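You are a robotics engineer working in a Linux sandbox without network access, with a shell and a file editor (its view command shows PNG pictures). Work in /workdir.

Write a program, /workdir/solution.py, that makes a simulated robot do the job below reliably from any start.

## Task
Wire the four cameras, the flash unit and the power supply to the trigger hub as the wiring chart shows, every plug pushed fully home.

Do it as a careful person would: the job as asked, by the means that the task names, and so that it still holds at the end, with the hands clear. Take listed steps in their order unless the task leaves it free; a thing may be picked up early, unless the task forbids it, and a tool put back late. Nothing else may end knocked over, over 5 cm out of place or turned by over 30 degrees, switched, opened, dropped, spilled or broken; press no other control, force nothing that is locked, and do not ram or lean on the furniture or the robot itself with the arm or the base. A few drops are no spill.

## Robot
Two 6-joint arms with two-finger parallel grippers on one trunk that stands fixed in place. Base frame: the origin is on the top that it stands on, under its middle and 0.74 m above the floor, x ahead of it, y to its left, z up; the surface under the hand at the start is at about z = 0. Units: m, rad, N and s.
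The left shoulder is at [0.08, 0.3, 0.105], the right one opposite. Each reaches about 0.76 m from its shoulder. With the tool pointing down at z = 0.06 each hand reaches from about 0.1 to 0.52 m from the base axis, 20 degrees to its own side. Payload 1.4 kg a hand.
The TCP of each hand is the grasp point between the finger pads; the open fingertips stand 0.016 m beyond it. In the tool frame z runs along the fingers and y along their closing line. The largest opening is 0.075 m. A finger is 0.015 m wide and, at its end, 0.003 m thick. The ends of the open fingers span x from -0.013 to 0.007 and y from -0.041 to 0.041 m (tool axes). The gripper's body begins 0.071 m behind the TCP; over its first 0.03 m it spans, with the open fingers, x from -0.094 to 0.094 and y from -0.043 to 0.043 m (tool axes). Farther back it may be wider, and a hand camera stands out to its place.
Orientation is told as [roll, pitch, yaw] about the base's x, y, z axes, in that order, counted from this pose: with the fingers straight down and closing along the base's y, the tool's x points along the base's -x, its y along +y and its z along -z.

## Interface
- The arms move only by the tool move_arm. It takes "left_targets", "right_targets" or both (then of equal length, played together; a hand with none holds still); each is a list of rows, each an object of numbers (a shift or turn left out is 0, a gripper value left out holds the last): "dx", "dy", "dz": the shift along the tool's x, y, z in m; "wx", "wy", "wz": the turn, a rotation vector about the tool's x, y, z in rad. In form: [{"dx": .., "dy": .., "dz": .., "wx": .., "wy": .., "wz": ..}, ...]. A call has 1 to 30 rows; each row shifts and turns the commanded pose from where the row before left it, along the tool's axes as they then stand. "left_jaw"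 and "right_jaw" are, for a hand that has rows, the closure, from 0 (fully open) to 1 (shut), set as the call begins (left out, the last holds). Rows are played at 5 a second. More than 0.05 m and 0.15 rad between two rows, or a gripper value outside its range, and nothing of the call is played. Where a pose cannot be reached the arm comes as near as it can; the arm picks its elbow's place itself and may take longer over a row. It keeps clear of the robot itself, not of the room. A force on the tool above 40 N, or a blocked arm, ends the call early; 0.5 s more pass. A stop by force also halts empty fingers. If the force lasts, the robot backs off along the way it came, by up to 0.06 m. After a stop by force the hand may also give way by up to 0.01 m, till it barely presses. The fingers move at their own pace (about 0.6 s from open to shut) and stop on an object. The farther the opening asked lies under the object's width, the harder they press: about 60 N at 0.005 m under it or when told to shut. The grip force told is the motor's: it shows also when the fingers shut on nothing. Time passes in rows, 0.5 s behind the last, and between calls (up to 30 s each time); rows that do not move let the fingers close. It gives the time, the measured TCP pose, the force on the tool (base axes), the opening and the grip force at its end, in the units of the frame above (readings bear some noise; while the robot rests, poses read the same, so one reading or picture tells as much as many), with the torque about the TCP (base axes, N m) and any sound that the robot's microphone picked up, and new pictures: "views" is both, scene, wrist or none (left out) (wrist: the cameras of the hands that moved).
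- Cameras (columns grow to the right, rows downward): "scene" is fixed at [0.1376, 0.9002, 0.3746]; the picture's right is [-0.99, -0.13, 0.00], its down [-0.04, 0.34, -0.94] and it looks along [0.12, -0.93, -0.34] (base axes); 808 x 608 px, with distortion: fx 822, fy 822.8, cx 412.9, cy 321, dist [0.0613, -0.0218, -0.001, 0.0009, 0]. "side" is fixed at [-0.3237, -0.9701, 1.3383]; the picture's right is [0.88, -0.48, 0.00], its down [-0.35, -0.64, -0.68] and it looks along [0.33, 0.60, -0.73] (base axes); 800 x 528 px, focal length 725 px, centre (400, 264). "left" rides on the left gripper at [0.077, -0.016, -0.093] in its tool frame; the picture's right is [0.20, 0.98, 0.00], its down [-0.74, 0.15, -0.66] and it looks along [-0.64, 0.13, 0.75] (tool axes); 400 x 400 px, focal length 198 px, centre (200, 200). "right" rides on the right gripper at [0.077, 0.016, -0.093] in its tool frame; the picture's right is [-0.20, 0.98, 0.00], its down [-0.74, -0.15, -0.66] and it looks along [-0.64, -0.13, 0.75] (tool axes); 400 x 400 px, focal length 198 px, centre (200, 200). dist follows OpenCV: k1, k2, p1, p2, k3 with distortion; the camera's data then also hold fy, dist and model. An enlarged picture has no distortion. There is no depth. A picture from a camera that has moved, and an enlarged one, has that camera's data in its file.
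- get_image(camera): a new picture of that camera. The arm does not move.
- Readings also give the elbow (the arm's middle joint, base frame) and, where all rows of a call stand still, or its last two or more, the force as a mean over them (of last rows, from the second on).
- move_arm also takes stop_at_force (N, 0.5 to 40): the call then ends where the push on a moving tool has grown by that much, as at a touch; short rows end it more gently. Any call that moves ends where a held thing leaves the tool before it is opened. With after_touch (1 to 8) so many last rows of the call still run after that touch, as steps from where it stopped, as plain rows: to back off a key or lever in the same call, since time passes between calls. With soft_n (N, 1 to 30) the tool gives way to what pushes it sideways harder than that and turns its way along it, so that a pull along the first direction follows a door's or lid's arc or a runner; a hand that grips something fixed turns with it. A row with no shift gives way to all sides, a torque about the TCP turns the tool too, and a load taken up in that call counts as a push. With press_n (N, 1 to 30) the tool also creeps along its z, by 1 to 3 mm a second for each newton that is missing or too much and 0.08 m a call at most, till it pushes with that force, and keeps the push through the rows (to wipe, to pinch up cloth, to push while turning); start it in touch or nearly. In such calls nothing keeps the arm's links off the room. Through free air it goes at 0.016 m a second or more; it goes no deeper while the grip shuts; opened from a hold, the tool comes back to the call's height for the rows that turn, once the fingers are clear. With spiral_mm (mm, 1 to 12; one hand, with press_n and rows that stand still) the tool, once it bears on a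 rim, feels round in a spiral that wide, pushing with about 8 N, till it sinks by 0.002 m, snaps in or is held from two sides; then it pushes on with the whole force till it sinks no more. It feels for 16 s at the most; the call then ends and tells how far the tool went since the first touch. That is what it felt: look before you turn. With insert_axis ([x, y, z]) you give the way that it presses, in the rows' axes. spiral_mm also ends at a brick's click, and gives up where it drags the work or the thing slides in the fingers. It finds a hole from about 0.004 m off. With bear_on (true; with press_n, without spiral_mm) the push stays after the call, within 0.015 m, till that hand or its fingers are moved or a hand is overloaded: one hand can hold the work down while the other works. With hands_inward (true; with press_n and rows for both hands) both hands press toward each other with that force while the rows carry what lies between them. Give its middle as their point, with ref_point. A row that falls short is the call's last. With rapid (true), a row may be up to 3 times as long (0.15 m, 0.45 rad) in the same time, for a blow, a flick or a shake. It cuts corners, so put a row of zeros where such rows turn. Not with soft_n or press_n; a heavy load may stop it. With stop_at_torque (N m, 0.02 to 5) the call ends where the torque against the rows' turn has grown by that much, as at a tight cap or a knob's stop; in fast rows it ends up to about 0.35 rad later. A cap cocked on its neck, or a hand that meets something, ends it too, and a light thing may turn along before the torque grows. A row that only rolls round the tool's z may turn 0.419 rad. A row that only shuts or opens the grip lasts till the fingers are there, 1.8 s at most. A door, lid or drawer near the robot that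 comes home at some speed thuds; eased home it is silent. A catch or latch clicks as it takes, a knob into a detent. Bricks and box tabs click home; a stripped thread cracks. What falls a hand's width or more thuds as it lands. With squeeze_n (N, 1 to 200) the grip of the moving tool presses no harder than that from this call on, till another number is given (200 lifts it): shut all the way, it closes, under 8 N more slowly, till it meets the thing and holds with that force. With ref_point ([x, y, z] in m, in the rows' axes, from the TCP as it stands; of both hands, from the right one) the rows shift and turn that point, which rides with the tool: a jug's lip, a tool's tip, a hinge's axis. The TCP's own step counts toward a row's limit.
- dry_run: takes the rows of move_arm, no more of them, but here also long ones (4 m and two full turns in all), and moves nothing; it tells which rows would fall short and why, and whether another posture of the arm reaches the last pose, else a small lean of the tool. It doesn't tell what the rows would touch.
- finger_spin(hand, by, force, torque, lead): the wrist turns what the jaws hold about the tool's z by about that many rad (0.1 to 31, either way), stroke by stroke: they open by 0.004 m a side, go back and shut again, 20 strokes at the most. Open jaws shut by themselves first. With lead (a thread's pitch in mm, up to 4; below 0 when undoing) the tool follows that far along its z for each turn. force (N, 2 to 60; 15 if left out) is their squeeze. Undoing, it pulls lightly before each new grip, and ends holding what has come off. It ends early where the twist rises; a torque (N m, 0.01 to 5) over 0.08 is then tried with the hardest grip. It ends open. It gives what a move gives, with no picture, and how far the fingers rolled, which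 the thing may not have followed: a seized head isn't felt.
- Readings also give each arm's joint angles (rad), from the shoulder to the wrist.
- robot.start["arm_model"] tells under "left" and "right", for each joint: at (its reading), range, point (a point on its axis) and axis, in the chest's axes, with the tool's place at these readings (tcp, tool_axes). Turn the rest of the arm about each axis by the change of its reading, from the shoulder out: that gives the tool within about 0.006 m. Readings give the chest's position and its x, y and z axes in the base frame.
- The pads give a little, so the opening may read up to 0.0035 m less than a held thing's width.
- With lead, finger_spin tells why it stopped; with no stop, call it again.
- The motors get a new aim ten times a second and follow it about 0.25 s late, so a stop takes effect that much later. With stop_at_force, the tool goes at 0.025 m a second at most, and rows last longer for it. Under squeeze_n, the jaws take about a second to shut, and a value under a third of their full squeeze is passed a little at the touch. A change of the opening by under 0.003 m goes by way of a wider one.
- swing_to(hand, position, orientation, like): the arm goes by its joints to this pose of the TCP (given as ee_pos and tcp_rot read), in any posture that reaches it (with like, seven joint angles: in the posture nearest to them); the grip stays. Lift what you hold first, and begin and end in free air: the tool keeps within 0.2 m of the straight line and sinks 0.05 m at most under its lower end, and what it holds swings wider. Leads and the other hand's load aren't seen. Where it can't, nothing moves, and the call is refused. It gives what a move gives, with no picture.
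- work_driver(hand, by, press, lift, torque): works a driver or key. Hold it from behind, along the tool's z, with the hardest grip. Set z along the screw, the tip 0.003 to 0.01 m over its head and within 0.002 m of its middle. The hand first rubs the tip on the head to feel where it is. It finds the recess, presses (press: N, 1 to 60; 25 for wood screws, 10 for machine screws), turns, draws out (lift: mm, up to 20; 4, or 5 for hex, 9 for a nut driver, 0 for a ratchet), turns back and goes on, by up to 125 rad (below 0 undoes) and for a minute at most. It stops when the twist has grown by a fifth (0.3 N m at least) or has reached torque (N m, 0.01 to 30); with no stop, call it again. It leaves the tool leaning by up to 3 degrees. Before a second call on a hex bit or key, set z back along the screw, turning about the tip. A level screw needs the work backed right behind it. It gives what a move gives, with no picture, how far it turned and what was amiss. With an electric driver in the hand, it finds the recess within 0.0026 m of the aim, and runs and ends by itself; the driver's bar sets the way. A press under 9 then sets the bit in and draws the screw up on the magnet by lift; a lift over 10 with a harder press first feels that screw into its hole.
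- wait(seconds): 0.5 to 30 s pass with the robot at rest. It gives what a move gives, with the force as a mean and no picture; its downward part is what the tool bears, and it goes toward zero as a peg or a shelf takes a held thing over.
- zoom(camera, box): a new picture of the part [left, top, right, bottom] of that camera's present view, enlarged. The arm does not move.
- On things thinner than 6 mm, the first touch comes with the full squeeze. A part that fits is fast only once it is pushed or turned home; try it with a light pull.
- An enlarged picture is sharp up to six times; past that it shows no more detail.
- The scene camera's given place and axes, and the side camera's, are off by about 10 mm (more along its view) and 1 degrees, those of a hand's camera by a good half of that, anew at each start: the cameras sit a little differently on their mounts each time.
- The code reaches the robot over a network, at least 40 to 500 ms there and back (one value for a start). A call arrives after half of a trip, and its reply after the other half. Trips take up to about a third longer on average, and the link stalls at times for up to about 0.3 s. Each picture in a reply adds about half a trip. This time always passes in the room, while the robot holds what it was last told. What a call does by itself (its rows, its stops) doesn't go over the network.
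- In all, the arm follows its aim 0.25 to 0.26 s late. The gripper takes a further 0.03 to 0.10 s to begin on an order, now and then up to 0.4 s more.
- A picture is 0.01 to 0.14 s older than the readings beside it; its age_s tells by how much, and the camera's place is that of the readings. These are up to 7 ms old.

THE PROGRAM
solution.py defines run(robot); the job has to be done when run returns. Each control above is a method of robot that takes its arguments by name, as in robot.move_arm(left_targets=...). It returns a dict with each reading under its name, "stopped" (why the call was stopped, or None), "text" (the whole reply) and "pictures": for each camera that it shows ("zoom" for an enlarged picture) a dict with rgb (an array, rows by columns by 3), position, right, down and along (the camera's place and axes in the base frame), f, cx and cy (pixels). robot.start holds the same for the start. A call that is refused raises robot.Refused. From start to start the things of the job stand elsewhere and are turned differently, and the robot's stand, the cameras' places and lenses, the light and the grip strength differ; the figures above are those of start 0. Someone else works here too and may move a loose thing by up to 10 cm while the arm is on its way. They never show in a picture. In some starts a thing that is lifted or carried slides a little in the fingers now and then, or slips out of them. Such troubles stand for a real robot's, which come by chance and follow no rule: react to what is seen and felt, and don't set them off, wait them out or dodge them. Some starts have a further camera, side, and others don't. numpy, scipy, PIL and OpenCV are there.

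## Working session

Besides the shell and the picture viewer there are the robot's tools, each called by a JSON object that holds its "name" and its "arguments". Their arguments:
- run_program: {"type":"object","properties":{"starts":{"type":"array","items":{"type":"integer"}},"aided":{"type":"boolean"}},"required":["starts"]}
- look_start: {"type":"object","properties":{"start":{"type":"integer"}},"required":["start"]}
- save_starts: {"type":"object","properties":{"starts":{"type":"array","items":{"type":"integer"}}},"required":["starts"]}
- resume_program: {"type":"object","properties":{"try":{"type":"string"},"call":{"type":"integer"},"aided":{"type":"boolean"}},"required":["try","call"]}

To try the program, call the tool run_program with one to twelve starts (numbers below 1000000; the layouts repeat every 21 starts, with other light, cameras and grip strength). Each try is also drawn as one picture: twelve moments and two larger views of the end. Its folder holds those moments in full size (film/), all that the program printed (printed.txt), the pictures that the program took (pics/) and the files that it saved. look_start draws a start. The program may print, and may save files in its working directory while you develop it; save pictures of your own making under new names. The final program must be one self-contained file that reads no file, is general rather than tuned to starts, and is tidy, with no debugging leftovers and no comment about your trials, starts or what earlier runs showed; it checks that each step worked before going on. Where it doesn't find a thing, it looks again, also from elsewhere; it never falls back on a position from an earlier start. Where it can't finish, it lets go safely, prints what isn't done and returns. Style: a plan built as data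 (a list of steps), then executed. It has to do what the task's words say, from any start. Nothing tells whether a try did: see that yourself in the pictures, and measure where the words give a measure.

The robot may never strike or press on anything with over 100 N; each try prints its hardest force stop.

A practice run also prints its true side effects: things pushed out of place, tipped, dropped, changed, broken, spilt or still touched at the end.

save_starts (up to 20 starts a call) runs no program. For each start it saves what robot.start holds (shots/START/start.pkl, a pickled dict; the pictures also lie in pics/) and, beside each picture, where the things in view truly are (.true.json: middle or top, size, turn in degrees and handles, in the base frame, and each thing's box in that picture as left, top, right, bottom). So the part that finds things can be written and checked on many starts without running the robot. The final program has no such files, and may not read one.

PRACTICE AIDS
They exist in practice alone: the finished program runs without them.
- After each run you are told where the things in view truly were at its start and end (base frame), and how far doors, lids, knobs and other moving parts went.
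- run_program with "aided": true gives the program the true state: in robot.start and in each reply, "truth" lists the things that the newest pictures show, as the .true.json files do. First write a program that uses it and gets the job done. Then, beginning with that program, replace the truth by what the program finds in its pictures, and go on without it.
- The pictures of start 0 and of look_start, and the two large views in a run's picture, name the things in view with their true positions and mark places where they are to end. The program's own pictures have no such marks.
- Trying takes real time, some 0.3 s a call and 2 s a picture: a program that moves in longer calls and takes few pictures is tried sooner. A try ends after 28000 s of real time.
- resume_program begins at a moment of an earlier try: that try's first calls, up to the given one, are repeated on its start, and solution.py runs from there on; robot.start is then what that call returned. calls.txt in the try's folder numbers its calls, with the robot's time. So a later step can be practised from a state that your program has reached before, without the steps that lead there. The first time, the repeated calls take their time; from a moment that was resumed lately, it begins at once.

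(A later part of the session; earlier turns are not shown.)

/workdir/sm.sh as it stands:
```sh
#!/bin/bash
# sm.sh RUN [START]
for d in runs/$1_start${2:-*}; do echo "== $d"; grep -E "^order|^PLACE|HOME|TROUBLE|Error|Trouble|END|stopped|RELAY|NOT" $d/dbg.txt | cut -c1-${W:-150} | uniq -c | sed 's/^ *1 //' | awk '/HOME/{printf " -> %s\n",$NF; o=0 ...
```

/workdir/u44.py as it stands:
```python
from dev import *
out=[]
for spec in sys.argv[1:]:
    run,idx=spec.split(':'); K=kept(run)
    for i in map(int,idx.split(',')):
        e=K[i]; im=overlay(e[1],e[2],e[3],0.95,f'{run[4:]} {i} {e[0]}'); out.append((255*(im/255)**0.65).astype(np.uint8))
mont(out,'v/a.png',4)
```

{"name": "run_program", "arguments": {"starts": [71,75,76,77,78,79,80,81,83,90,111,85]}}

```text
start 71: the program ran to its end; ended at 1189 s after 701 calls; force stops 0; side effects: none; picture: runs/034_start71/film.png
truly, at the start (base frame, m): power lead middle [0.229, 0.37, 0.003]; power plug middle [0.334, 0.4, 0.006], turned -93.0 degrees; power plug middle [0.331, 0.332, 0.006], turned -93.0 degrees; sync lead middle [0.285, -0.254, 0.003]; sync plug middle [0.395, -0.233, 0.006], turned -98.0 degrees; sync plug middle [0.387, -0.301, 0.006], turned -97.0 degrees; data lead middle [0.274, 0.206, 0.003]; data plug middle [0.375, 0.248, 0.006], turned -85.0 degrees; data plug middle [0.381, 0.18, 0.006], turned -85.0 degrees; data lead middle [0.289, 0.096, 0.003]; data plug middle [0.393, 0.133, 0.006], turned -89.0 degrees; data plug middle [0.394, 0.065, 0.006], turned -89.0 degrees; data lead middle [0.232, -0.021, 0.003]; data plug middle [0.339, -0.001, 0.006], turned -98.0 degrees; data plug middle [0.33, -0.069, 0.006], turned -98.0 degrees; data lead middle [0.206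, -0.213, 0.004]
truly, at the end (base frame, m): power lead middle [0.329, 0.24, 0.029]; power plug middle [0.421, 0.34, 0.049], turned -90.0 degrees; power plug middle [0.421, 0.14, 0.05], turned -90.0 degrees; sync lead middle [0.327, -0.159, 0.031]; sync plug middle [0.423, -0.06, 0.05], turned -90.0 degrees; sync plug middle [0.422, -0.26, 0.05], turned -91.0 degrees; data lead middle [0.326, 0.184, 0.025]; data plug middle [0.421, 0.268, 0.049], turned -90.0 degrees; data plug middle [0.421, 0.1, 0.05], turned -90.0 degrees; data lead middle [0.323, 0.133, 0.025]; data plug middle [0.421, 0.205, 0.05], turned -90.0 degrees; data plug middle [0.421, 0.06, 0.049], turned -90.0 degrees; data lead middle [0.33, -0.083, 0.029]; data plug middle [0.421, 0.02, 0.05], turned -90.0 degrees; data plug middle [0.421, -0.188, 0.049], turned -90.0 degrees; data lead middle [0.321, -0.073, 0.025]
All six leads are plugged in.

start 75: the program ran to its end; ended at 1523 s after 735 calls; force stops 0; side effects: none; picture: runs/034_start75/film.png
truly, at the start (base frame, m): power lead middle [0.313, 0.45, 0.003]; power plug middle [0.419, 0.42, 0.006], turned -124.0 degrees; power plug middle [0.381, 0.364, 0.006], turned -124.0 degrees; sync lead middle [0.192, -0.248, 0.004]; sync plug middle [0.303, -0.233, 0.006], turned -98.0 degrees; sync plug middle [0.291, -0.295, 0.006], turned -98.0 degrees; data lead middle [0.201, 0.204, 0.004]; data plug middle [0.288, 0.272, 0.006], turned -69.0 degrees; data plug middle [0.309, 0.212, 0.006], turned -70.0 degrees; data lead middle [0.239, 0.12, 0.004]; data plug middle [0.349, 0.125, 0.006], turned -106.0 degrees; data plug middle [0.33, 0.059, 0.006], turned -106.0 degrees; data lead middle [0.263, -0.047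, 0.003]; data plug middle [0.359, 0.005, 0.006], turned -80.0 degrees; data plug middle [0.371, -0.062, 0.006], turned -80.0 degrees; data lead middle [0.207, -0.166, 0.003]
truly, at the end (base frame, m): power lead middle [0.328, 0.24, 0.028]; power plug middle [0.421, 0.34, 0.049], turned -90.0 degrees; power plug middle [0.421, 0.14, 0.049], turned -91.0 degrees; sync lead middle [0.328, -0.159, 0.032]; sync plug middle [0.423, -0.06, 0.05], turned -90.0 degrees; sync plug middle [0.423, -0.26, 0.05], turned -91.0 degrees; data lead middle [0.325, 0.184, 0.026]; data plug middle [0.421, 0.268, 0.05], turned -90.0 degrees; data plug middle [0.421, 0.1, 0.049], turned -91.0 degrees; data lead middle [0.324, 0.133, 0.025]; data plug middle [0.421, 0.205, 0.05], turned -90.0 degrees; data plug middle [0.421, 0.06, 0.05], turned -90.0 degrees; data lead middle [0.321, -0.074, 0.024]; data plug middle [0.421, -0.02, 0.049], turned -90.0 degrees; data plug middle [0.421, -0.125, 0.049], turned -90.0 degrees; data lead middle [0.33, -0.083, 0.031]
plug in one end of the lead of the red camera: something is in the fingers' way
plug in one end of the lead of the red camera: something is in the fingers' way
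All six leads are plugged in.

start 76: the program ran to its end; ended at 1384 s after 684 calls; force stops 0; side effects: none; picture: runs/034_start76/film.png
truly, at the start (base frame, m): power lead middle [0.293, 0.271, 0.003]; power plug middle [0.373, 0.297, 0.006], turned -62.0 degrees; power plug middle [0.405, 0.237, 0.006], turned -62.0 degrees; sync lead middle [0.278, -0.282, 0.004]; sync plug middle [0.39, -0.272, 0.006], turned -102.0 degrees; sync plug middle [0.374, -0.338, 0.006], turned -104.0 degrees; data lead middle [0.177, 0.244, 0.003]; data plug middle [0.286, 0.237, 0.006], turned -111.0 degrees; data plug middle [0.262, 0.174, 0.006], turned -111.0 degrees; data lead middle [0.27, 0.143, 0.003]; data plug middle [0.383, 0.172, 0.006], turned -125.0 degrees; data plug middle [0.344, 0.116, 0.006], turned -125.0 degrees; data lead middle [0.271, 0.027, 0.003]; data plug middle [0.38, 0.018, 0.006], turned -113.0 degrees; data plug middle [0.354, -0.045, 0.006], turned -113.0 degrees; data lead middle [0.236, -0.208, 0.003]
truly, at the end (base frame, m): power lead middle [0.335, 0.257, 0.026]; power plug middle [0.42, 0.34, 0.05], turned -90.0 degrees; power plug middle [0.421, 0.14, 0.049], turned -90.0 degrees; sync lead middle [0.328, -0.159, 0.031]; sync plug middle [0.423, -0.06, 0.05], turned -90.0 degrees; sync plug middle [0.423, -0.26, 0.05], turned -90.0 degrees; data lead middle [0.326, 0.184, 0.026]; data plug middle [0.421, 0.268, 0.05], turned -90.0 degrees; data plug middle [0.421, 0.1, 0.05], turned -90.0 degrees; data lead middle [0.337, 0.101, 0.027]; data plug middle [0.421, 0.205, 0.05], turned -90.0 degrees; data plug middle [0.421, 0.06, 0.05], turned -90.0 degrees; data lead middle [0.322, -0.072, 0.025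]; data plug middle [0.421, -0.02, 0.05], turned -90.0 degrees; data plug middle [0.421, -0.125, 0.05], turned -90.0 degrees; data lead middle [0.33, -0.084, 0.031]
All six leads are plugged in.

start 77: the program ran to its end; ended at 1209 s after 653 calls; force stops 0; side effects: none; picture: runs/034_start77/film.png
truly, at the start (base frame, m): power lead middle [0.219, 0.286, 0.003]; power plug middle [0.325, 0.314, 0.006], turned -94.0 degrees; power plug middle [0.321, 0.246, 0.006], turned -94.0 degrees; sync lead middle [0.219, -0.275, 0.004]; sync plug middle [0.329, -0.252, 0.006], turned -95.0 degrees; sync plug middle [0.322, -0.32, 0.006], turned -97.0 degrees; data lead middle [0.177, 0.172, 0.003]; data plug middle [0.287, 0.178, 0.006], turned -105.0 degrees; data plug middle [0.269, 0.113, 0.006], turned -105.0 degrees; data lead middle [0.267, 0.135, 0.008]; data plug middle [0.375, 0.135, 0.006], turned -107.0 degrees; data plug middle [0.355, 0.07, 0.006], turned -107.0 degrees; data lead middle [0.264, 0.005, 0.003]; data plug middle [0.372, 0.022, 0.006], turned -100.0 degrees; data plug middle [0.361, -0.045, 0.006], turned -100.0 degrees; data lead middle [0.243, -0.21, 0.003]
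truly, at the end (base frame, m): power lead middle [0.329, 0.24, 0.03]; power plug middle [0.421, 0.34, 0.05], turned -90.0 degrees; power plug middle [0.421, 0.14, 0.05], turned -90.0 degrees; sync lead middle [0.327, -0.159, 0.031]; sync plug middle [0.423, -0.06, 0.05], turned -90.0 degrees; sync plug middle [0.422, -0.26, 0.049], turned -91.0 degrees; data lead middle [0.324, 0.132, 0.025]; data plug middle [0.421, 0.205, 0.05], turned -90.0 degrees; data plug middle [0.421, 0.06, 0.05], turned -90.0 degrees; data lead middle [0.326, 0.185, 0.026]; data plug middle [0.421, 0.268, 0.05], turned -90.0 degrees; data plug middle [0.421, 0.1, 0.05], turned -90.0 degrees; data lead middle [0.33, -0.083, 0.029]; data plug middle [0.421, 0.02, 0.05], turned -90.0 degrees; data plug middle [0.421, -0.188, 0.049], turned -91.0 degrees; data lead middle [0.321, -0.073, 0.026]
All six leads are plugged in.

start 78: the program ran to its end; ended at 1286 s after 671 calls; force stops 0; side effects: none; picture: runs/034_start78/film.png
truly, at the start (base frame, m): power lead middle [0.204, 0.357, 0.003]; power plug middle [0.313, 0.376, 0.006], turned -98.0 degrees; power plug middle [0.303, 0.308, 0.006], turned -98.0 degrees; sync lead middle [0.284, -0.363, 0.003]; sync plug middle [0.354, -0.276, 0.006], turned -57.0 degrees; sync plug middle [0.392, -0.333, 0.006], turned -57.0 degrees; data lead middle [0.183, 0.223, 0.003]; data plug middle [0.285, 0.26, 0.006], turned -88.0 degrees; data plug middle [0.288, 0.192, 0.006], turned -88.0 degrees; data lead middle [0.303, 0.127, 0.003]; data plug middle [0.384, 0.2, 0.006], turned -66.0 degrees; data plug middle [0.412, 0.138, 0.006], turned -66.0 degrees; data lead middle [0.264, -0.091, 0.004]; data plug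 middle [0.333, -0.006, 0.006], turned -58.0 degrees; data plug middle [0.369, -0.064, 0.006], turned -57.0 degrees; data lead middle [0.213, -0.113, 0.003]
truly, at the end (base frame, m): power lead middle [0.328, 0.24, 0.029]; power plug middle [0.421, 0.34, 0.05], turned -90.0 degrees; power plug middle [0.42, 0.14, 0.05], turned -90.0 degrees; sync lead middle [0.328, -0.159, 0.03]; sync plug middle [0.423, -0.06, 0.05], turned -90.0 degrees; sync plug middle [0.423, -0.26, 0.049], turned -90.0 degrees; data lead middle [0.325, 0.184, 0.028]; data plug middle [0.421, 0.268, 0.05], turned -90.0 degrees; data plug middle [0.421, 0.1, 0.05], turned -90.0 degrees; data lead middle [0.324, 0.133, 0.025]; data plug middle [0.421, 0.205, 0.05], turned -90.0 degrees; data plug middle [0.421, 0.06, 0.05], turned -90.0 degrees; data lead middle [0.322, -0.073, 0.025]; data plug middle [0.421, -0.02, 0.05], turned -90.0 degrees; data plug middle [0.421, -0.125, 0.05], turned -90.0 degrees; data lead middle [0.331, -0.083, 0.029]
All six leads are plugged in.

start 79: the program ran to its end; ended at 1341 s after 762 calls; force stops 0; side effects: none; picture: runs/034_start79/film.png
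truly, at the start (base frame, m): power lead middle [0.35, 0.463, 0.003]; power plug middle [0.454, 0.429, 0.006], turned -126.0 degrees; power plug middle [0.414, 0.374, 0.006], turned -126.0 degrees; sync lead middle [0.279, -0.287, 0.003]; sync plug middle [0.389, -0.269, 0.006], turned -99.0 degrees; sync plug middle [0.379, -0.336, 0.006], turned -99.0 degrees; data lead middle [0.284, 0.26, 0.003]; data plug middle [0.393, 0.269, 0.006], turned -103.0 degrees; data plug middle [0.377, 0.203, 0.006], turned -103.0 degrees; data lead middle [0.278, 0.129, 0.003]; data plug middle [0.388, 0.135, 0.006], turned -105.0 degrees; data plug middle [0.37, 0.069, 0.006], turned -105.0 degrees; data lead middle [0.234, 0.003, 0.003]; data plug middle [0.34, 0.03, 0.006], turned -94.0 degrees; data plug middle [0.335, -0.038, 0.006], turned -94.0 degrees; data lead middle [0.294, -0.12, 0.003]
truly, at the end (base frame, m): power lead middle [0.329, 0.24, 0.029]; power plug middle [0.421, 0.34, 0.05], turned -90.0 degrees; power plug middle [0.421, 0.14, 0.05], turned -90.0 degrees; sync lead middle [0.328, -0.159, 0.03]; sync plug middle [0.423, -0.06, 0.05], turned -90.0 degrees; sync plug middle [0.422, -0.26, 0.049], turned -91.0 degrees; data lead middle [0.325, 0.184, 0.027]; data plug middle [0.421, 0.268, 0.05], turned -90.0 degrees; data plug middle [0.421, 0.1, 0.05], turned -90.0 degrees; data lead middle [0.324, 0.131, 0.025]; data plug middle [0.421, 0.205, 0.05], turned -90.0 degrees; data plug middle [0.421, 0.06, 0.05], turned -90.0 degrees; data lead middle [0.33, -0.083, 0.029]; data plug middle [0.421, 0.02, 0.05], turned -90.0 degrees; data plug middle [0.421, -0.188, 0.05], turned -90.0 degrees; data lead middle [0.321, -0.073, 0.026]
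All six leads are plugged in.

start 80: the program ran to its end; ended at 1296 s after 653 calls; force stops 0; side effects: none; picture: runs/034_start80/film.png
truly, at the start (base frame, m): power lead middle [0.224, 0.394, 0.003]; power plug middle [0.333, 0.39, 0.006], turned -110.0 degrees; power plug middle [0.31, 0.326, 0.006], turned -110.0 degrees; sync lead middle [0.227, -0.32, 0.003]; sync plug middle [0.317, -0.254, 0.006], turned -71.0 degrees; sync plug middle [0.339, -0.318, 0.006], turned -71.0 degrees; data lead middle [0.249, 0.259, 0.003]; data plug middle [0.359, 0.256, 0.006], turned -110.0 degrees; data plug middle [0.336, 0.192, 0.006], turned -110.0 degrees; data lead middle [0.275, 0.094, 0.003]; data plug middle [0.379, 0.13, 0.006], turned -89.0 degrees; data plug middle [0.38, 0.062, 0.006], turned -89.0 degrees; data lead middle [0.22, 0.019, 0.004]; data plug middle [0.331, 0.021, 0.006], turned -104.0 degrees; data plug middle [0.31, -0.042, 0.006], turned -109.0 degrees; data lead middle [0.23, -0.099, 0.003]
truly, at the end (base frame, m): power lead middle [0.329, 0.24, 0.028]; power plug middle [0.421, 0.34, 0.049], turned -90.0 degrees; power plug middle [0.421, 0.14, 0.049], turned -90.0 degrees; sync lead middle [0.328, -0.159, 0.03]; sync plug middle [0.423, -0.06, 0.05], turned -90.0 degrees; sync plug middle [0.422, -0.26, 0.049], turned -91.0 degrees; data lead middle [0.326, 0.184, 0.025]; data plug middle [0.421, 0.268, 0.05], turned -90.0 degrees; data plug middle [0.421, 0.1, 0.05], turned -90.0 degrees; data lead middle [0.324, 0.133, 0.026]; data plug middle [0.421, 0.205, 0.05], turned -90.0 degrees; data plug middle [0.421, 0.06, 0.05], turned -90.0 degrees; data lead middle [0.331, -0.084, 0.029]; data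 plug middle [0.421, 0.02, 0.05], turned -90.0 degrees; data plug middle [0.421, -0.188, 0.05], turned -91.0 degrees; data lead middle [0.321, -0.071, 0.025]
All six leads are plugged in.

start 81: the program ran to its end; ended at 1340 s after 710 calls; force stops 0; side effects: none; picture: runs/034_start81/film.png
truly, at the start (base frame, m): power lead middle [0.208, 0.405, 0.003]; power plug middle [0.316, 0.384, 0.006], turned -119.0 degrees; power plug middle [0.283, 0.325, 0.006], turned -119.0 degrees; sync lead middle [0.327, -0.35, 0.003]; sync plug middle [0.403, -0.268, 0.006], turned -61.0 degrees; sync plug middle [0.437, -0.327, 0.006], turned -61.0 degrees; data lead middle [0.199, 0.272, 0.003]; data plug middle [0.305, 0.244, 0.006], turned -123.0 degrees; data plug middle [0.268, 0.187, 0.006], turned -123.0 degrees; data lead middle [0.289, 0.157, 0.003]; data plug middle [0.396, 0.196, 0.006], turned -125.0 degrees; data plug middle [0.357, 0.14, 0.006], turned -125.0 degrees; data lead middle [0.265, -0.076, 0.004]; data plug middle [0.332, 0.011, 0.006], turned -54.0 degrees; data plug middle [0.37, -0.045, 0.006], turned -55.0 degrees; data lead middle [0.273, -0.155, 0.004]
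truly, at the end (base frame, m): power lead middle [0.328, 0.239, 0.03]; power plug middle [0.421, 0.34, 0.05], turned -90.0 degrees; power plug middle [0.421, 0.14, 0.05], turned -90.0 degrees; sync lead middle [0.328, -0.159, 0.031]; sync plug middle [0.423, -0.06, 0.05], turned -90.0 degrees; sync plug middle [0.423, -0.26, 0.049], turned -91.0 degrees; data lead middle [0.339, 0.153, 0.033]; data plug middle [0.421, 0.268, 0.05], turned -89.0 degrees; data plug middle [0.421, 0.1, 0.05], turned -90.0 degrees; data lead middle [0.333, 0.109, 0.027]; data plug middle [0.421, 0.205, 0.05], turned -90.0 degrees; data plug middle [0.421, 0.06, 0.05], turned -90.0 degrees; data lead middle [0.33, -0.084, 0.031]; data plug middle [0.421, 0.02, 0.05], turned -90.0 degrees; data plug middle [0.421, -0.188, 0.05], turned -90.0 degrees; data lead middle [0.321, -0.072, 0.025]
plug in the other end of the lead of the blue camera: the plug lies otherwise than it seemed
All six leads are plugged in.

start 83: the program ran to its end; ended at 1398 s after 650 calls; force stops 0; side effects: none; picture: runs/034_start83/film.png
truly, at the start (base frame, m): power lead middle [0.229, 0.239, 0.003]; power plug middle [0.338, 0.258, 0.006], turned -98.0 degrees; power plug middle [0.328, 0.191, 0.006], turned -98.0 degrees; sync lead middle [0.291, -0.424, 0.003]; sync plug middle [0.39, -0.372, 0.006], turned -80.0 degrees; sync plug middle [0.402, -0.439, 0.006], turned -80.0 degrees; data lead middle [0.17, 0.096, 0.003]; data plug middle [0.277, 0.074, 0.006], turned -120.0 degrees; data plug middle [0.243, 0.015, 0.006], turned -120.0 degrees; data lead middle [0.278, 0.042, 0.003]; data plug middle [0.38, 0.097, 0.006], turned -118.0 degrees; data plug middle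 [0.348, 0.037, 0.006], turned -119.0 degrees; data lead middle [0.28, -0.068, 0.003]; data plug middle [0.385, -0.034, 0.006], turned -90.0 degrees; data plug middle [0.384, -0.102, 0.006], turned -90.0 degrees; data lead middle [0.239, -0.205, 0.003]
truly, at the end (base frame, m): power lead middle [0.328, 0.14, 0.029]; power plug middle [0.421, 0.24, 0.05], turned -90.0 degrees; power plug middle [0.42, 0.04, 0.05], turned -90.0 degrees; sync lead middle [0.328, -0.259, 0.031]; sync plug middle [0.423, -0.16, 0.05], turned -90.0 degrees; sync plug middle [0.423, -0.36, 0.049], turned -90.0 degrees; data lead middle [0.345, 0.049, 0.034]; data plug middle [0.421, 0.168, 0.05], turned -90.0 degrees; data plug middle [0.421, 0.0, 0.05], turned -90.0 degrees; data lead middle [0.336, 0.003, 0.026]; data plug middle [0.421, 0.105, 0.05], turned -90.0 degrees; data plug middle [0.421, -0.04, 0.05], turned -90.0 degrees; data lead middle [0.321, -0.172, 0.025]; data plug middle [0.421, -0.12, 0.05], turned -90.0 degrees; data plug middle [0.421, -0.225, 0.05], turned -90.0 degrees; data lead middle [0.33, -0.184, 0.029]
All six leads are plugged in.

start 90: the program ran to its end; ended at 1278 s after 736 calls; force stops 0; side effects: none; picture: runs/034_start90/film.png
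truly, at the start (base frame, m): power lead middle [0.234, 0.338, 0.003]; power plug middle [0.328, 0.394, 0.006], turned -76.0 degrees; power plug middle [0.344, 0.33, 0.006], turned -82.0 degrees; sync lead middle [0.273, -0.335, 0.003]; sync plug middle [0.364, -0.27, 0.006], turned -73.0 degrees; sync plug middle [0.385, -0.335, 0.006], turned -73.0 degrees; data lead middle [0.225, 0.239, 0.003]; data plug middle [0.321, 0.28, 0.006], turned -86.0 degrees; data plug middle [0.336, 0.219, 0.006], turned -89.0 degrees; data lead middle [0.24, 0.067, 0.004]; data plug middle [0.328, 0.133, 0.006], turned -71.0 degrees; data plug middle [0.349, 0.069, 0.006], turned -72.0 degrees; data lead middle [0.216, 0.002, 0.004]; data plug middle [0.326, 0.001, 0.006], turned -107.0 degrees; data plug middle [0.303, -0.063, 0.006], turned -109.0 degrees; data lead middle [0.327, -0.089, 0.003]
truly, at the end (base frame, m): power lead middle [0.329, 0.24, 0.029]; power plug middle [0.421, 0.34, 0.05], turned -90.0 degrees; power plug middle [0.421, 0.14, 0.05], turned -90.0 degrees; sync lead middle [0.329, -0.159, 0.026]; sync plug middle [0.423, -0.06, 0.05], turned -90.0 degrees; sync plug middle [0.422, -0.26, 0.049], turned -91.0 degrees; data lead middle [0.326, 0.184, 0.027]; data plug middle [0.421, 0.268, 0.05], turned -90.0 degrees; data plug middle [0.421, 0.1, 0.05], turned -90.0 degrees; data lead middle [0.328, 0.115, 0.025]; data plug middle [0.421, 0.205, 0.05], turned -90.0 degrees; data plug middle [0.421, 0.06, 0.05], turned -90.0 degrees; data lead middle [0.341, -0.03, 0.027]; data plug middle [0.421, -0.02, 0.05], turned -90.0 degrees; data plug middle [0.421, -0.125, 0.05], turned -90.0 degrees; data lead middle [0.343, -0.103, 0.029]
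All six leads are plugged in.

start 111: the program ran to its end; ended at 1726 s after 861 calls; force stops 0; side effects: none; picture: runs/034_start111/film.png
truly, at the start (base frame, m): power lead middle [0.234, 0.338, 0.003]; power plug middle [0.328, 0.394, 0.006], turned -76.0 degrees; power plug middle [0.344, 0.33, 0.006], turned -82.0 degrees; sync lead middle [0.273, -0.335, 0.003]; sync plug middle [0.364, -0.27, 0.006], turned -73.0 degrees; sync plug middle [0.385, -0.335, 0.006], turned -73.0 degrees; data lead middle [0.225, 0.239, 0.003]; data plug middle [0.321, 0.28, 0.006], turned -86.0 degrees; data plug middle [0.336, 0.219, 0.006], turned -89.0 degrees; data lead middle [0.24, 0.067, 0.004]; data plug middle [0.328, 0.133, 0.006], turned -71.0 degrees; data plug middle [0.349, 0.069, 0.006], turned -72.0 degrees; data lead middle [0.216, 0.002, 0.004]; data plug middle [0.326, 0.001, 0.006], turned -107.0 degrees; data plug middle [0.303, -0.063, 0.006], turned -109.0 degrees; data lead middle [0.327, -0.089, 0.003]
truly, at the end (base frame, m): power lead middle [0.329, 0.24, 0.029]; power plug middle [0.421, 0.34, 0.05], turned -90.0 degrees; power plug middle [0.421, 0.14, 0.05], turned -90.0 degrees; sync lead middle [0.329, -0.159, 0.025]; sync plug middle [0.423, -0.06, 0.05], turned -90.0 degrees; sync plug middle [0.423, -0.26, 0.049], turned -91.0 degrees; data lead middle [0.326, 0.184, 0.027]; data plug middle [0.421, 0.268, 0.05], turned -90.0 degrees; data plug middle [0.421, 0.1, 0.05], turned -90.0 degrees; data lead middle [0.328, 0.115, 0.024]; data plug middle [0.421, 0.205, 0.05], turned -90.0 degrees; data plug middle [0.421, 0.06, 0.049], turned -90.0 degrees; data lead middle [0.341, -0.029, 0.027]; data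 plug middle [0.421, -0.02, 0.05], turned -90.0 degrees; data plug middle [0.421, -0.125, 0.05], turned -90.0 degrees; data lead middle [0.345, -0.102, 0.029]
plug in one end of the lead of the yellow camera: something is in the fingers' way
plug in one end of the lead of the yellow camera: something is in the fingers' way
plug in one end of the lead of the yellow camera: something is in the fingers' way
All six leads are plugged in.

start 85: the program ran to its end; ended at 1523 s after 876 calls; force stops 0; side effects: none; picture: runs/034_start85/film.png
truly, at the start (base frame, m): power lead middle [0.277, 0.259, 0.004]; power plug middle [0.384, 0.283, 0.006], turned -95.0 degrees; power plug middle [0.377, 0.216, 0.006], turned -95.0 degrees; sync lead middle [0.196, -0.233, 0.003]; sync plug middle [0.307, -0.251, 0.006], turned -117.0 degrees; sync plug middle [0.276, -0.312, 0.006], turned -117.0 degrees; data lead middle [0.211, 0.23, 0.003]; data plug middle [0.319, 0.252, 0.006], turned -97.0 degrees; data plug middle [0.311, 0.185, 0.006], turned -97.0 degrees; data lead middle [0.285, 0.14, 0.003]; data plug middle [0.399, 0.138, 0.006], turned -116.0 degrees; data plug middle [0.369, 0.077, 0.006], turned -116.0 degrees; data lead middle [0.224, -0.013, 0.005]; data plug middle [0.334, 0.017, 0.006], turned -94.0 degrees; data plug middle [0.322, -0.049, 0.006], turned -91.0 degrees; data lead middle [0.198, -0.104, 0.004]
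truly, at the end (base frame, m): power lead middle [0.329, 0.238, 0.027]; power plug middle [0.421, 0.34, 0.05], turned -90.0 degrees; power plug middle [0.421, 0.14, 0.049], turned -91.0 degrees; sync lead middle [0.328, -0.159, 0.03]; sync plug middle [0.423, -0.06, 0.05], turned -90.0 degrees; sync plug middle [0.423, -0.26, 0.049], turned -91.0 degrees; data lead middle [0.325, 0.185, 0.026]; data plug middle [0.421, 0.268, 0.05], turned -90.0 degrees; data plug middle [0.421, 0.1, 0.049], turned -90.0 degrees; data lead middle [0.333, 0.127, 0.031]; data plug middle [0.421, 0.205, 0.05], turned -91.0 degrees; data plug middle [0.421, 0.06, 0.05], turned -90.0 degrees; data lead middle [0.321, -0.074, 0.025]; data plug middle [0.421, -0.02, 0.05], turned -90.0 degrees; data plug middle [0.421, -0.125, 0.05], turned -90.0 degrees; data lead middle [0.331, -0.083, 0.029]
plug in one end of the lead of the red camera: the lead is caught
plug in the other end of the lead of the blue camera: the plug lies otherwise than it seemed
All six leads are plugged in.
```

```bash
cd /workdir && cp -r src old/src_034 && for s in 71 75 76 77 78 79 80 81 83 90 111 85; do ./sm.sh 034 $s | cut -c1-150 | grep -v "^PLACE.* -> 1$"; done; grep -h "SECOND\|DRAWN" runs/034_*/dbg.txt; grep -c PRESSED runs/034_*/dbg.txt | grep -v ":0"
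```

```text
== runs/034_start71
order 8.49 [('green', 91), ('yellow', -163), ('blue', -43), ('flash', -274), ('red', 207), ('power', 359)]
RELAY data [-52.5 138.7   5.5] 5 -> [-82.5 113.7   5.5] -1 left -0.5 0.026 0.0 CAM 1
RELAY data [-55.  205.    5.5] 25 -> [-57.5 230.    5.5] 34 left -0.5 0.05 0 camera 1 from the left
END 1147 cpu 86
== runs/034_start75
order 6.99 [('green', 84), ('blue', -163), ('yellow', -35), ('flash', -274), ('red', 230), ('power', 377)]
PLACE data [-112.5  151.2    5.5] 30 -> CAM 1 left -0.5 1
TROUBLE something is in the fingers' way
PLACE data [-108.8  155.     5.5] 20 -> CAM 1 left -0.5 2
TROUBLE something is in the fingers' way
END 1315 cpu 89
== runs/034_start76
order 12.94 [('yellow', -25), ('green', 130), ('power', 254), ('red', 195), ('blue', -159), ('flash', -313)]
RELAY power [-31.3 192.5   6. ] 25 -> [-95. 205.   6.] 36 left -0.5 0.026 0.0 POWER
END 1183 cpu 83
== runs/034_start77
order 9.03 [('yellow', -168), ('blue', -19), ('green', 136), ('red', 94), ('power', 272), ('flash', -293)]
PLACE data [ -77.5 -216.3    5.5] -40 -> camera 3 from the left right -0.5 156 -> 2
END 1164 cpu 82
== runs/034_start78
order 7.95 [('yellow', -46), ('green', 159), ('red', 219), ('power', 335), ('blue', -168), ('flash', -318)]
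END 1184 cpu 82
== runs/034_start79
order 12.78 [('yellow', -178), ('blue', -13), ('green', 92), ('flash', -310), ('red', 226), ('power', 387)]
RELAY data [-53.8 160.    5.5] -15 -> [-95.  160.    5.5] -18 left -0.5 0.026 0.0 CAM 1
RELAY data [-40.  218.7   5.5] 30 -> [-57.5 243.7   5.5] 37 left -0.5 0.05 0 camera 1 from the left
RELAY power [-22.5 318.7   6. ] 45 -> [-57.5 318.7   6. ] 46 left -0.5 0.05 0 the supply's OUT
END 1212 cpu 91
== runs/034_start80
order 7.99 [('green', 87), ('blue', -21), ('red', 212), ('power', 351), ('yellow', -158), ('flash', -295)]
END 1169 cpu 82
== runs/034_start81
order 6.29 [('yellow', -144), ('blue', -29), ('flash', -310), ('red', 202), ('green', 152), ('power', 342)]
PLACE data [-65.  -81.3   5.5] 15 -> camera 4 from the left right -0.5 20
TROUBLE the plug lies otherwise than it seemed
RELAY sync [ -33.8 -310.     6. ] 30 -> [ -82.5 -297.5    6. ] 40 right -0.5 0.05 0 FLASH
RELAY sync [ -27.5 -320.     6. ] -45 -> [ -82.5 -307.5    6. ] -46 right -0.5 0.076 0 the flash's SYNC
END 1205 cpu 87
== runs/034_start83
order 6.14 [('yellow', 25), ('red', 131), ('green', 154), ('power', 316), ('blue', -120), ('flash', -314)]
END 1270 cpu 82
== runs/034_start90
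order 9.96 [('green', 92), ('blue', -44), ('yellow', -41), ('flash', -311), ('red', 239), ('power', 352)]
RELAY data [-30.  -43.8   5.5] 0 -> [-82.5  -6.3   5.5] 11 left -0.5 0.026 0.0 CAM 3
RELAY data [-143.8 -118.8    5.5] -65 -> [ -70.  -131.3    5.5] -13 left -0.5 0.026 0.0 camera 3 from the left
PLACE data [-105.   233.7    5.5] 55 -> camera 1 from the left left -0.5 76 -> 2
END 1243 cpu 89
== runs/034_start111
order 9.97 [('green', 92), ('blue', -43), ('yellow', -40), ('flash', -311), ('red', 239), ('power', 352)]
RELAY data [-32.5 -42.5   5.5] 0 -> [-95.   -5.    5.5] 11 left -0.5 0.026 0.0 CAM 3
PLACE data [-118.8  -35.     5.5] -20 -> CAM 4 right -0.5 57
TROUBLE something is in the fingers' way
PLACE data [-111.3  -33.8    5.5] -15 -> CAM 4 right -0.5 54
TROUBLE something is in the fingers' way
PLACE data [-117.5  -38.8    5.5] -20 -> CAM 4 right -0.5 60
TROUBLE something is in the fingers' way
RELAY data [-115.   -37.5    5.5] -20 -> [-170.    12.5    5.5] -12 left -0.5 0.05 0 CAM 4
RELAY data [-155.  -118.8    5.5] -65 -> [ -57.5 -131.3    5.5] -6 left -0.5 0.026 0.0 camera 3 from the left
END 1539 cpu 111
== runs/034_start85
order 13.99 [('yellow', -25), ('green', 95), ('red', 210), ('power', 242), ('blue', -169), ('flash', -289)]
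RELAY power [-57.5 172.5   6. ] -5 -> [-82.5  97.5   6. ] -27 left -0.5 0.026 0.0 POWER
RELAY power [-48.8 240.    6. ] 0 -> [-70.  277.5   6. ] 11 left -0.5 0.026 0.0 the supply's OUT
PLACE data [-130.   133.7    5.5] -10 -> CAM 1 left -0.5 10
TROUBLE the lead is caught
PLACE data [-103.8  200.     5.5] 35 -> camera 1 from the left left -0.5 43 -> 2
PLACE power [-106.3  250.     6. ] 60 -> the supply's OUT left -0.5 33 -> 2
RELAY power [-36.3  60.    6. ] -20 -> [-57.5 110.    6. ] -39 left -0.5 0.063 0 POWER
PLACE data [-156.3 -228.8    5.5] -60 -> camera 4 from the left right -0.5 81
TROUBLE the plug lies otherwise than it seemed
RELAY data [-155.  -232.9    7.2] -68 -> [-107.5 -220.4    5.5] -46 left -0.5 0.026 0.0 camera 4 from the left
END 1478 cpu 107
   DRAWN 2
   SECOND look [-0.2 -0.   0.1] [ 0.  0. -0.]
   DRAWN 2
   SECOND look [-0.1 -0.   0.1] [ 0.1 -0.1 -0. ]
   SECOND look [ 0.9 -0.   1.5] [-0.   2.4 -0. ]
   SECOND look [-0.7  0.2  0.9] [ 0.  -0.6  0. ]
   DRAWN 1
   SECOND look [-0.9 -0.2  0.9] [ 0.  -0.5 -0.1]
   DRAWN 2
   DRAWN 2
   SECOND look [-0.2  0.  -0.2] [0.1 0.6 0. ]
   SECOND look [-0.8  0.2  1.2] [ 0.  -0.9 -0.1]
   SECOND look [ 2.3 -0.1  3.3] [0.1 4.5 0.1]
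   DRAWN 2
   DRAWN 2
runs/034_start111/dbg.txt:3
runs/034_start75/dbg.txt:1
runs/034_start76/dbg.txt:2
runs/034_start78/dbg.txt:2
runs/034_start79/dbg.txt:3
runs/034_start80/dbg.txt:1
runs/034_start85/dbg.txt:4
runs/034_start90/dbg.txt:2
```

```bash
cd /workdir && for s in 75 111 85; do echo == $s; grep -B9 -A1 "^TROUBLE" runs/034_start$s/dbg.txt | grep -v "^leads\|     F \|line up\|touch\|HOME" | cut -c1-150; done; grep -h -B3 PRESSED runs/034_*/dbg.txt | grep -v "  F \|^--" | cut -c1-140
```

```text
== 75
   seat [   1.5 -300.5   52. ] [-0.8  0.8 -1.7] [-0.1  0.5 -0.3] 0.0 0.72
      [70 table t=863]
PLACE data [-112.5  151.2    5.5] 30 -> CAM 1 left -0.5 1
   hover [1.4 3.2 1.2] [ 0.2  1.  -3.9] z 6.7 [0.5, 0.31, 0.5, 0.32]
   parted 0.0 [  9.2 -18.9  -0. ] [-0.2 -0.6  0.7] [-0.7  1.  -1.7]
   down [ 0.3 -8.2  8.2] z 8.3 0.52 [-2.3  1.4  6.2] [-2.4  2.1 -5. ]
   down [ 2.  -7.8  7.8] z 8.5 0.7 [-1.  -1.5  8.6] [-5.  5. -5.]
   down [ 1.8 -8.6  8.1] z 8.9 0.72 [ 0.1 -1.   7. ] [-5.  5. -5.]
TROUBLE something is in the fingers' way
      [75 table t=917]
PLACE data [-108.8  155.     5.5] 20 -> CAM 1 left -0.5 2
   hover [-0.   5.9  3.2] [-7.2 -3.9  5.5] z 8.7 [0.3, 0.24, 0.31, 0.25]
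   parted 0.0 [  9.1 -18.9  -0. ] [ 1.2 -1.3  0.5] [-1.2 -1.4 -0.5]
   down [ 1.6 -2.2  9.2] z 8.1 0.67 [ 0.4 -1.   8.1] [-3.1  2.1 -5. ]
   down [ 0.8 -5.   9.5] z 7.8 0.7 [-3.4  0.8  9. ] [-5.  5. -5.]
   down [ 0.7 -5.2  9. ] z 8.2 0.72 [-2.3 -2.1  8.6] [-5.  5. -5.]
TROUBLE something is in the fingers' way
      [80 table t=969]
== 111
   down [1.1 0.4 0.4] z 5.3 0.81 [ 0.5 -0.5  0.3] [-0.8 -0.1 -0.5]
   closed 15.8 [-0.3  0.5  0.1]
      [13 table t=371]
PLACE data [-118.8  -35.     5.5] -20 -> CAM 4 right -0.5 57
   hover [-0.3  1.1  0.3] [-0.3 -1.1 -0.2] z 5.8 [0.55, 0.32, 0.08, 0.1, 0.55, 0.32]
   down [ 1.   0.3 11.4] z 5.9 0.69 [-0.8 -1.7  5.3] [-1.4 -0.8 -5. ]
   down [ 1.6 -0.4 10.4] z 5.8 0.71 [-1.9 -2.2  6.1] [-3.8 -1.8 -5. ]
   down [ 0.8  0.9 10.5] z 5.9 0.71 [0.5 3.5 6.9] [-5.  -2.9 -5. ]
TROUBLE something is in the fingers' way
      [18 table t=418]
PLACE data [-111.3  -33.8    5.5] -15 -> CAM 4 right -0.5 54
   hover [-2.5  1.3  0.1] [ 0.4 -1.3 -1.7] z 5.6 [0.54, 0.32, 0.08, 0.09, 0.53, 0.21]
   down [4.1 4.6 8.6] z 5.4 0.7 [0.5 1.3 3. ] [-3.4 -3.1 -5. ]
   down [4.3 4.6 7.9] z 5.4 0.73 [-0.3 -0.8  2.8] [-5. -5. -5.]
   down [3.9 4.6 8.1] z 5.0 0.71 [ 0.5 -0.6  3.4] [-5. -5. -5.]
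TROUBLE something is in the fingers' way
      [23 table t=475]
PLACE data [-117.5  -38.8    5.5] -20 -> CAM 4 right -0.5 60
      lag 3.2 False [ 0.1 -1.9 -1.1]
   hover [-0.4  4.   0.6] [-0.4 -0.5  1.1] z 6.1 [0.56, 0.31, 0.02, 0.05, 0.56, 0.21]
   down [2.1 1.  9.9] z 5.8 0.71 [-2.  -2.8  2.1] [-2.6 -1.2 -5. ]
   down [ 1.4  0.9 10. ] z 5.5 0.73 [-1.4 -2.6  4.7] [-4.  -1.4 -5. ]
   down [ 0.5  1.2 10.5] z 5.5 0.72 [0.2 2.3 5.5] [-4.5 -1.9 -5. ]
TROUBLE something is in the fingers' way
      [28 table t=529]
== 85
PLACE data [-130.   133.7    5.5] -10 -> CAM 1 left -0.5 10
   hover [1.  2.7 2.3] [-20.5  -0.3   0.1] z 7.8 [0.28, 0.26, 0.26, 0.24]
   parted 0.0 [ -3.6 -20.7  -0. ] [0.8 0.6 0.6] [-1.9  2.2 -0.7]
   down [0.4 1.6 1.4] z 5.7 0.63 [-1.1 -0.1 -0.8] [-1.1 -0.8  0.8]
   closed 15.8 [-0.6 -0.1  0. ]
   held [-0.6  0.1  0.8] [-0.  -0.9 -0. ] [0.78, 0.73, 0.77, 0.74, 0.71]
   held [-0.5  0.   0.5] [ 0.  -1.2 -0.1] [0.69, 0.63, 0.7, 0.62, 0.55]
      lag 9.8 True [-0.2  0.5 -1. ]
TROUBLE the lead is caught
      [45 table t=668]
--
   seat [ -1.7 -20.1  50.6] [-0.5  0.1  0.3] [0.1 0.5 0.6] 0.0 0.93
      [91 table t=1164]
PLACE data [-156.3 -228.8    5.5] -60 -> camera 4 from the left right -0.5 81
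   hover [ 4.  -2.9  2. ] [-0.8 -1.2 -8. ] z 7.5 [0.63, 0.38, 0.64, 0.31]
TROUBLE the plug lies otherwise than it seemed
RELAY data [-155.  -232.9    7.2] -68 -> [-107.5 -220.4    5.5] -46 left -0.5 0.026 0.0 camera 4 from the left
   seat [ -1.4 228.3  51.2] [ 0.  -0.2  0. ] [-0.1  0.1 -0.1] 0.91 0.91
   PRESSED again [ 0.9 -0.2  0.4] False
   seat [ -1.8 -19.   50.4] [ 0.3 -0.   0. ] [-0.1  0.2  0.6] 0.92 0.93
   PRESSED again [ 1.9 -0.3 -0. ] False
   seat [ -1.8 -58.5  51.1] [ 0.1 -1.3 -0. ] [-0.3 -0.2 -0.4] 0.94 0.94
   PRESSED again [ 0.3 -0.   1.7] False
   seat [ 0.5 21.8 50.5] [-1.1 -1.1 -0. ] [-0.1  0.6 -0.1] 0.91 0.91
   PRESSED again [-0.1  0.1 -1.1] False
   seat [  0.3 -58.6  49.9] [-1.2 -0.2 -0. ] [ 0.   0.1 -0.1] 0.92 0.92
   PRESSED again [-1.1  0.7 -0.3] False
   seat [  -1.4 -299.2   50.2] [-0.2 -0.3 -0. ] [-0.2  0.6 -0.1] 0.71 0.72
   PRESSED again [1.5 0.5 1.1] False
   seat [ -1.7 -19.2  51.9] [-0.4  0.5 -0.1] [-0.5 -0.4  0.2] 0.95 0.95
   PRESSED again [ 1.5 -1.  -0.6] False
   seat [  0.9 -60.2  51.2] [-1.4  1.3 -0. ] [-0.1 -0.2  0.3] 0.93 0.94
   PRESSED again [ 0.3 -0.3  1.7] False
   seat [ -1.9 -60.3  51.2] [-0.4  0.3 -0. ] [-0.2  0.1 -0.2] 0.9 0.91
   PRESSED again [ 0.3 -0.5  2.2] False
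   seat [ -1.8 -99.8  50.4] [-0.1 -0.3 -0. ] [-0.1  0.6  0.2] 0.99 0.99
   PRESSED again [ 1.9 -0.2  1.6] False
   seat [  -1.2 -165.    51.4] [-0.3  0.1  0. ] [-0.1  0.1  0.1] 0.92 0.92
   PRESSED again [ 0.8 -0.5 -0.1] False
   seat [ -1.1 -99.7  50.5] [-0.5  0.3 -0. ] [-0.1  0.7  0.5] 0.99 0.99
   PRESSED again [ 1.1 -1.4 -2.4] False
   seat [ -2.4 228.8  51.9] [-0.6 -0.  -0.1] [-0.5 -0.6  3.5] 0.93 0.93
   PRESSED again [-0.2 -0.6 -1. ] False
   seat [ -2.2 -20.   51. ] [-0.5  0.4 -0. ] [-0.2  0.3  0. ] 0.93 0.94
   PRESSED again [1.1 0.1 0.2] False
   seat [ -2.2 -20.   51. ] [-0.5  0.5 -0.1] [0.1 0.3 0.1] 0 0.93
   PRESSED again [0.4 1.1 0.6] False
   seat [ -2.  -59.6  51.2] [0.2 0.  0. ] [ 0.  -0.   0.2] 0.94 0.94
   PRESSED again [ 1.6 -0.7  1. ] False
   seat [ -1.3 228.7  51.1] [-0.7 -0.2 -0. ] [-0.   0.1 -0. ] 0.89 0.89
   PRESSED again [-0.7 -0.2 -0.6] False
   seat [ -1.1 -59.6  51.7] [-0.9  0.9 -0. ] [-0.3 -0.5 -1.8] 0.92 0.93
   PRESSED again [-1.5  0.9 -1.9] False
```

```bash
cd /workdir && rm -f v/a.png; python u44.py 034_start75:71,72,76,77,81,82 034_start111:14,15,19,20,24,25 034_start85:40,41,43,44 2>&1 | tail -3
```

```text
    im=cv2.resize((v.rgb[...,::-1]*(0.75+0.25*v.free[...,None])).astype(np.uint8),None,fx=k,fy=k,interpolation=cv2.INTER_CUBIC)
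                   ^^^^^
AttributeError: 'list' object has no attribute 'rgb'
```

View /workdir/v/a.png

```text
The path /workdir/v/a.png does not exist. Please provide a valid path.
```

```bash
cd /workdir && rm -f v/a.png; python u44.py 034_start75:71,72,76,77,81,82 034_start111:14,15,19,20,24,25 034_start85:41,42,43,44 2>&1 | tail -3
```

```text
(no output)
```

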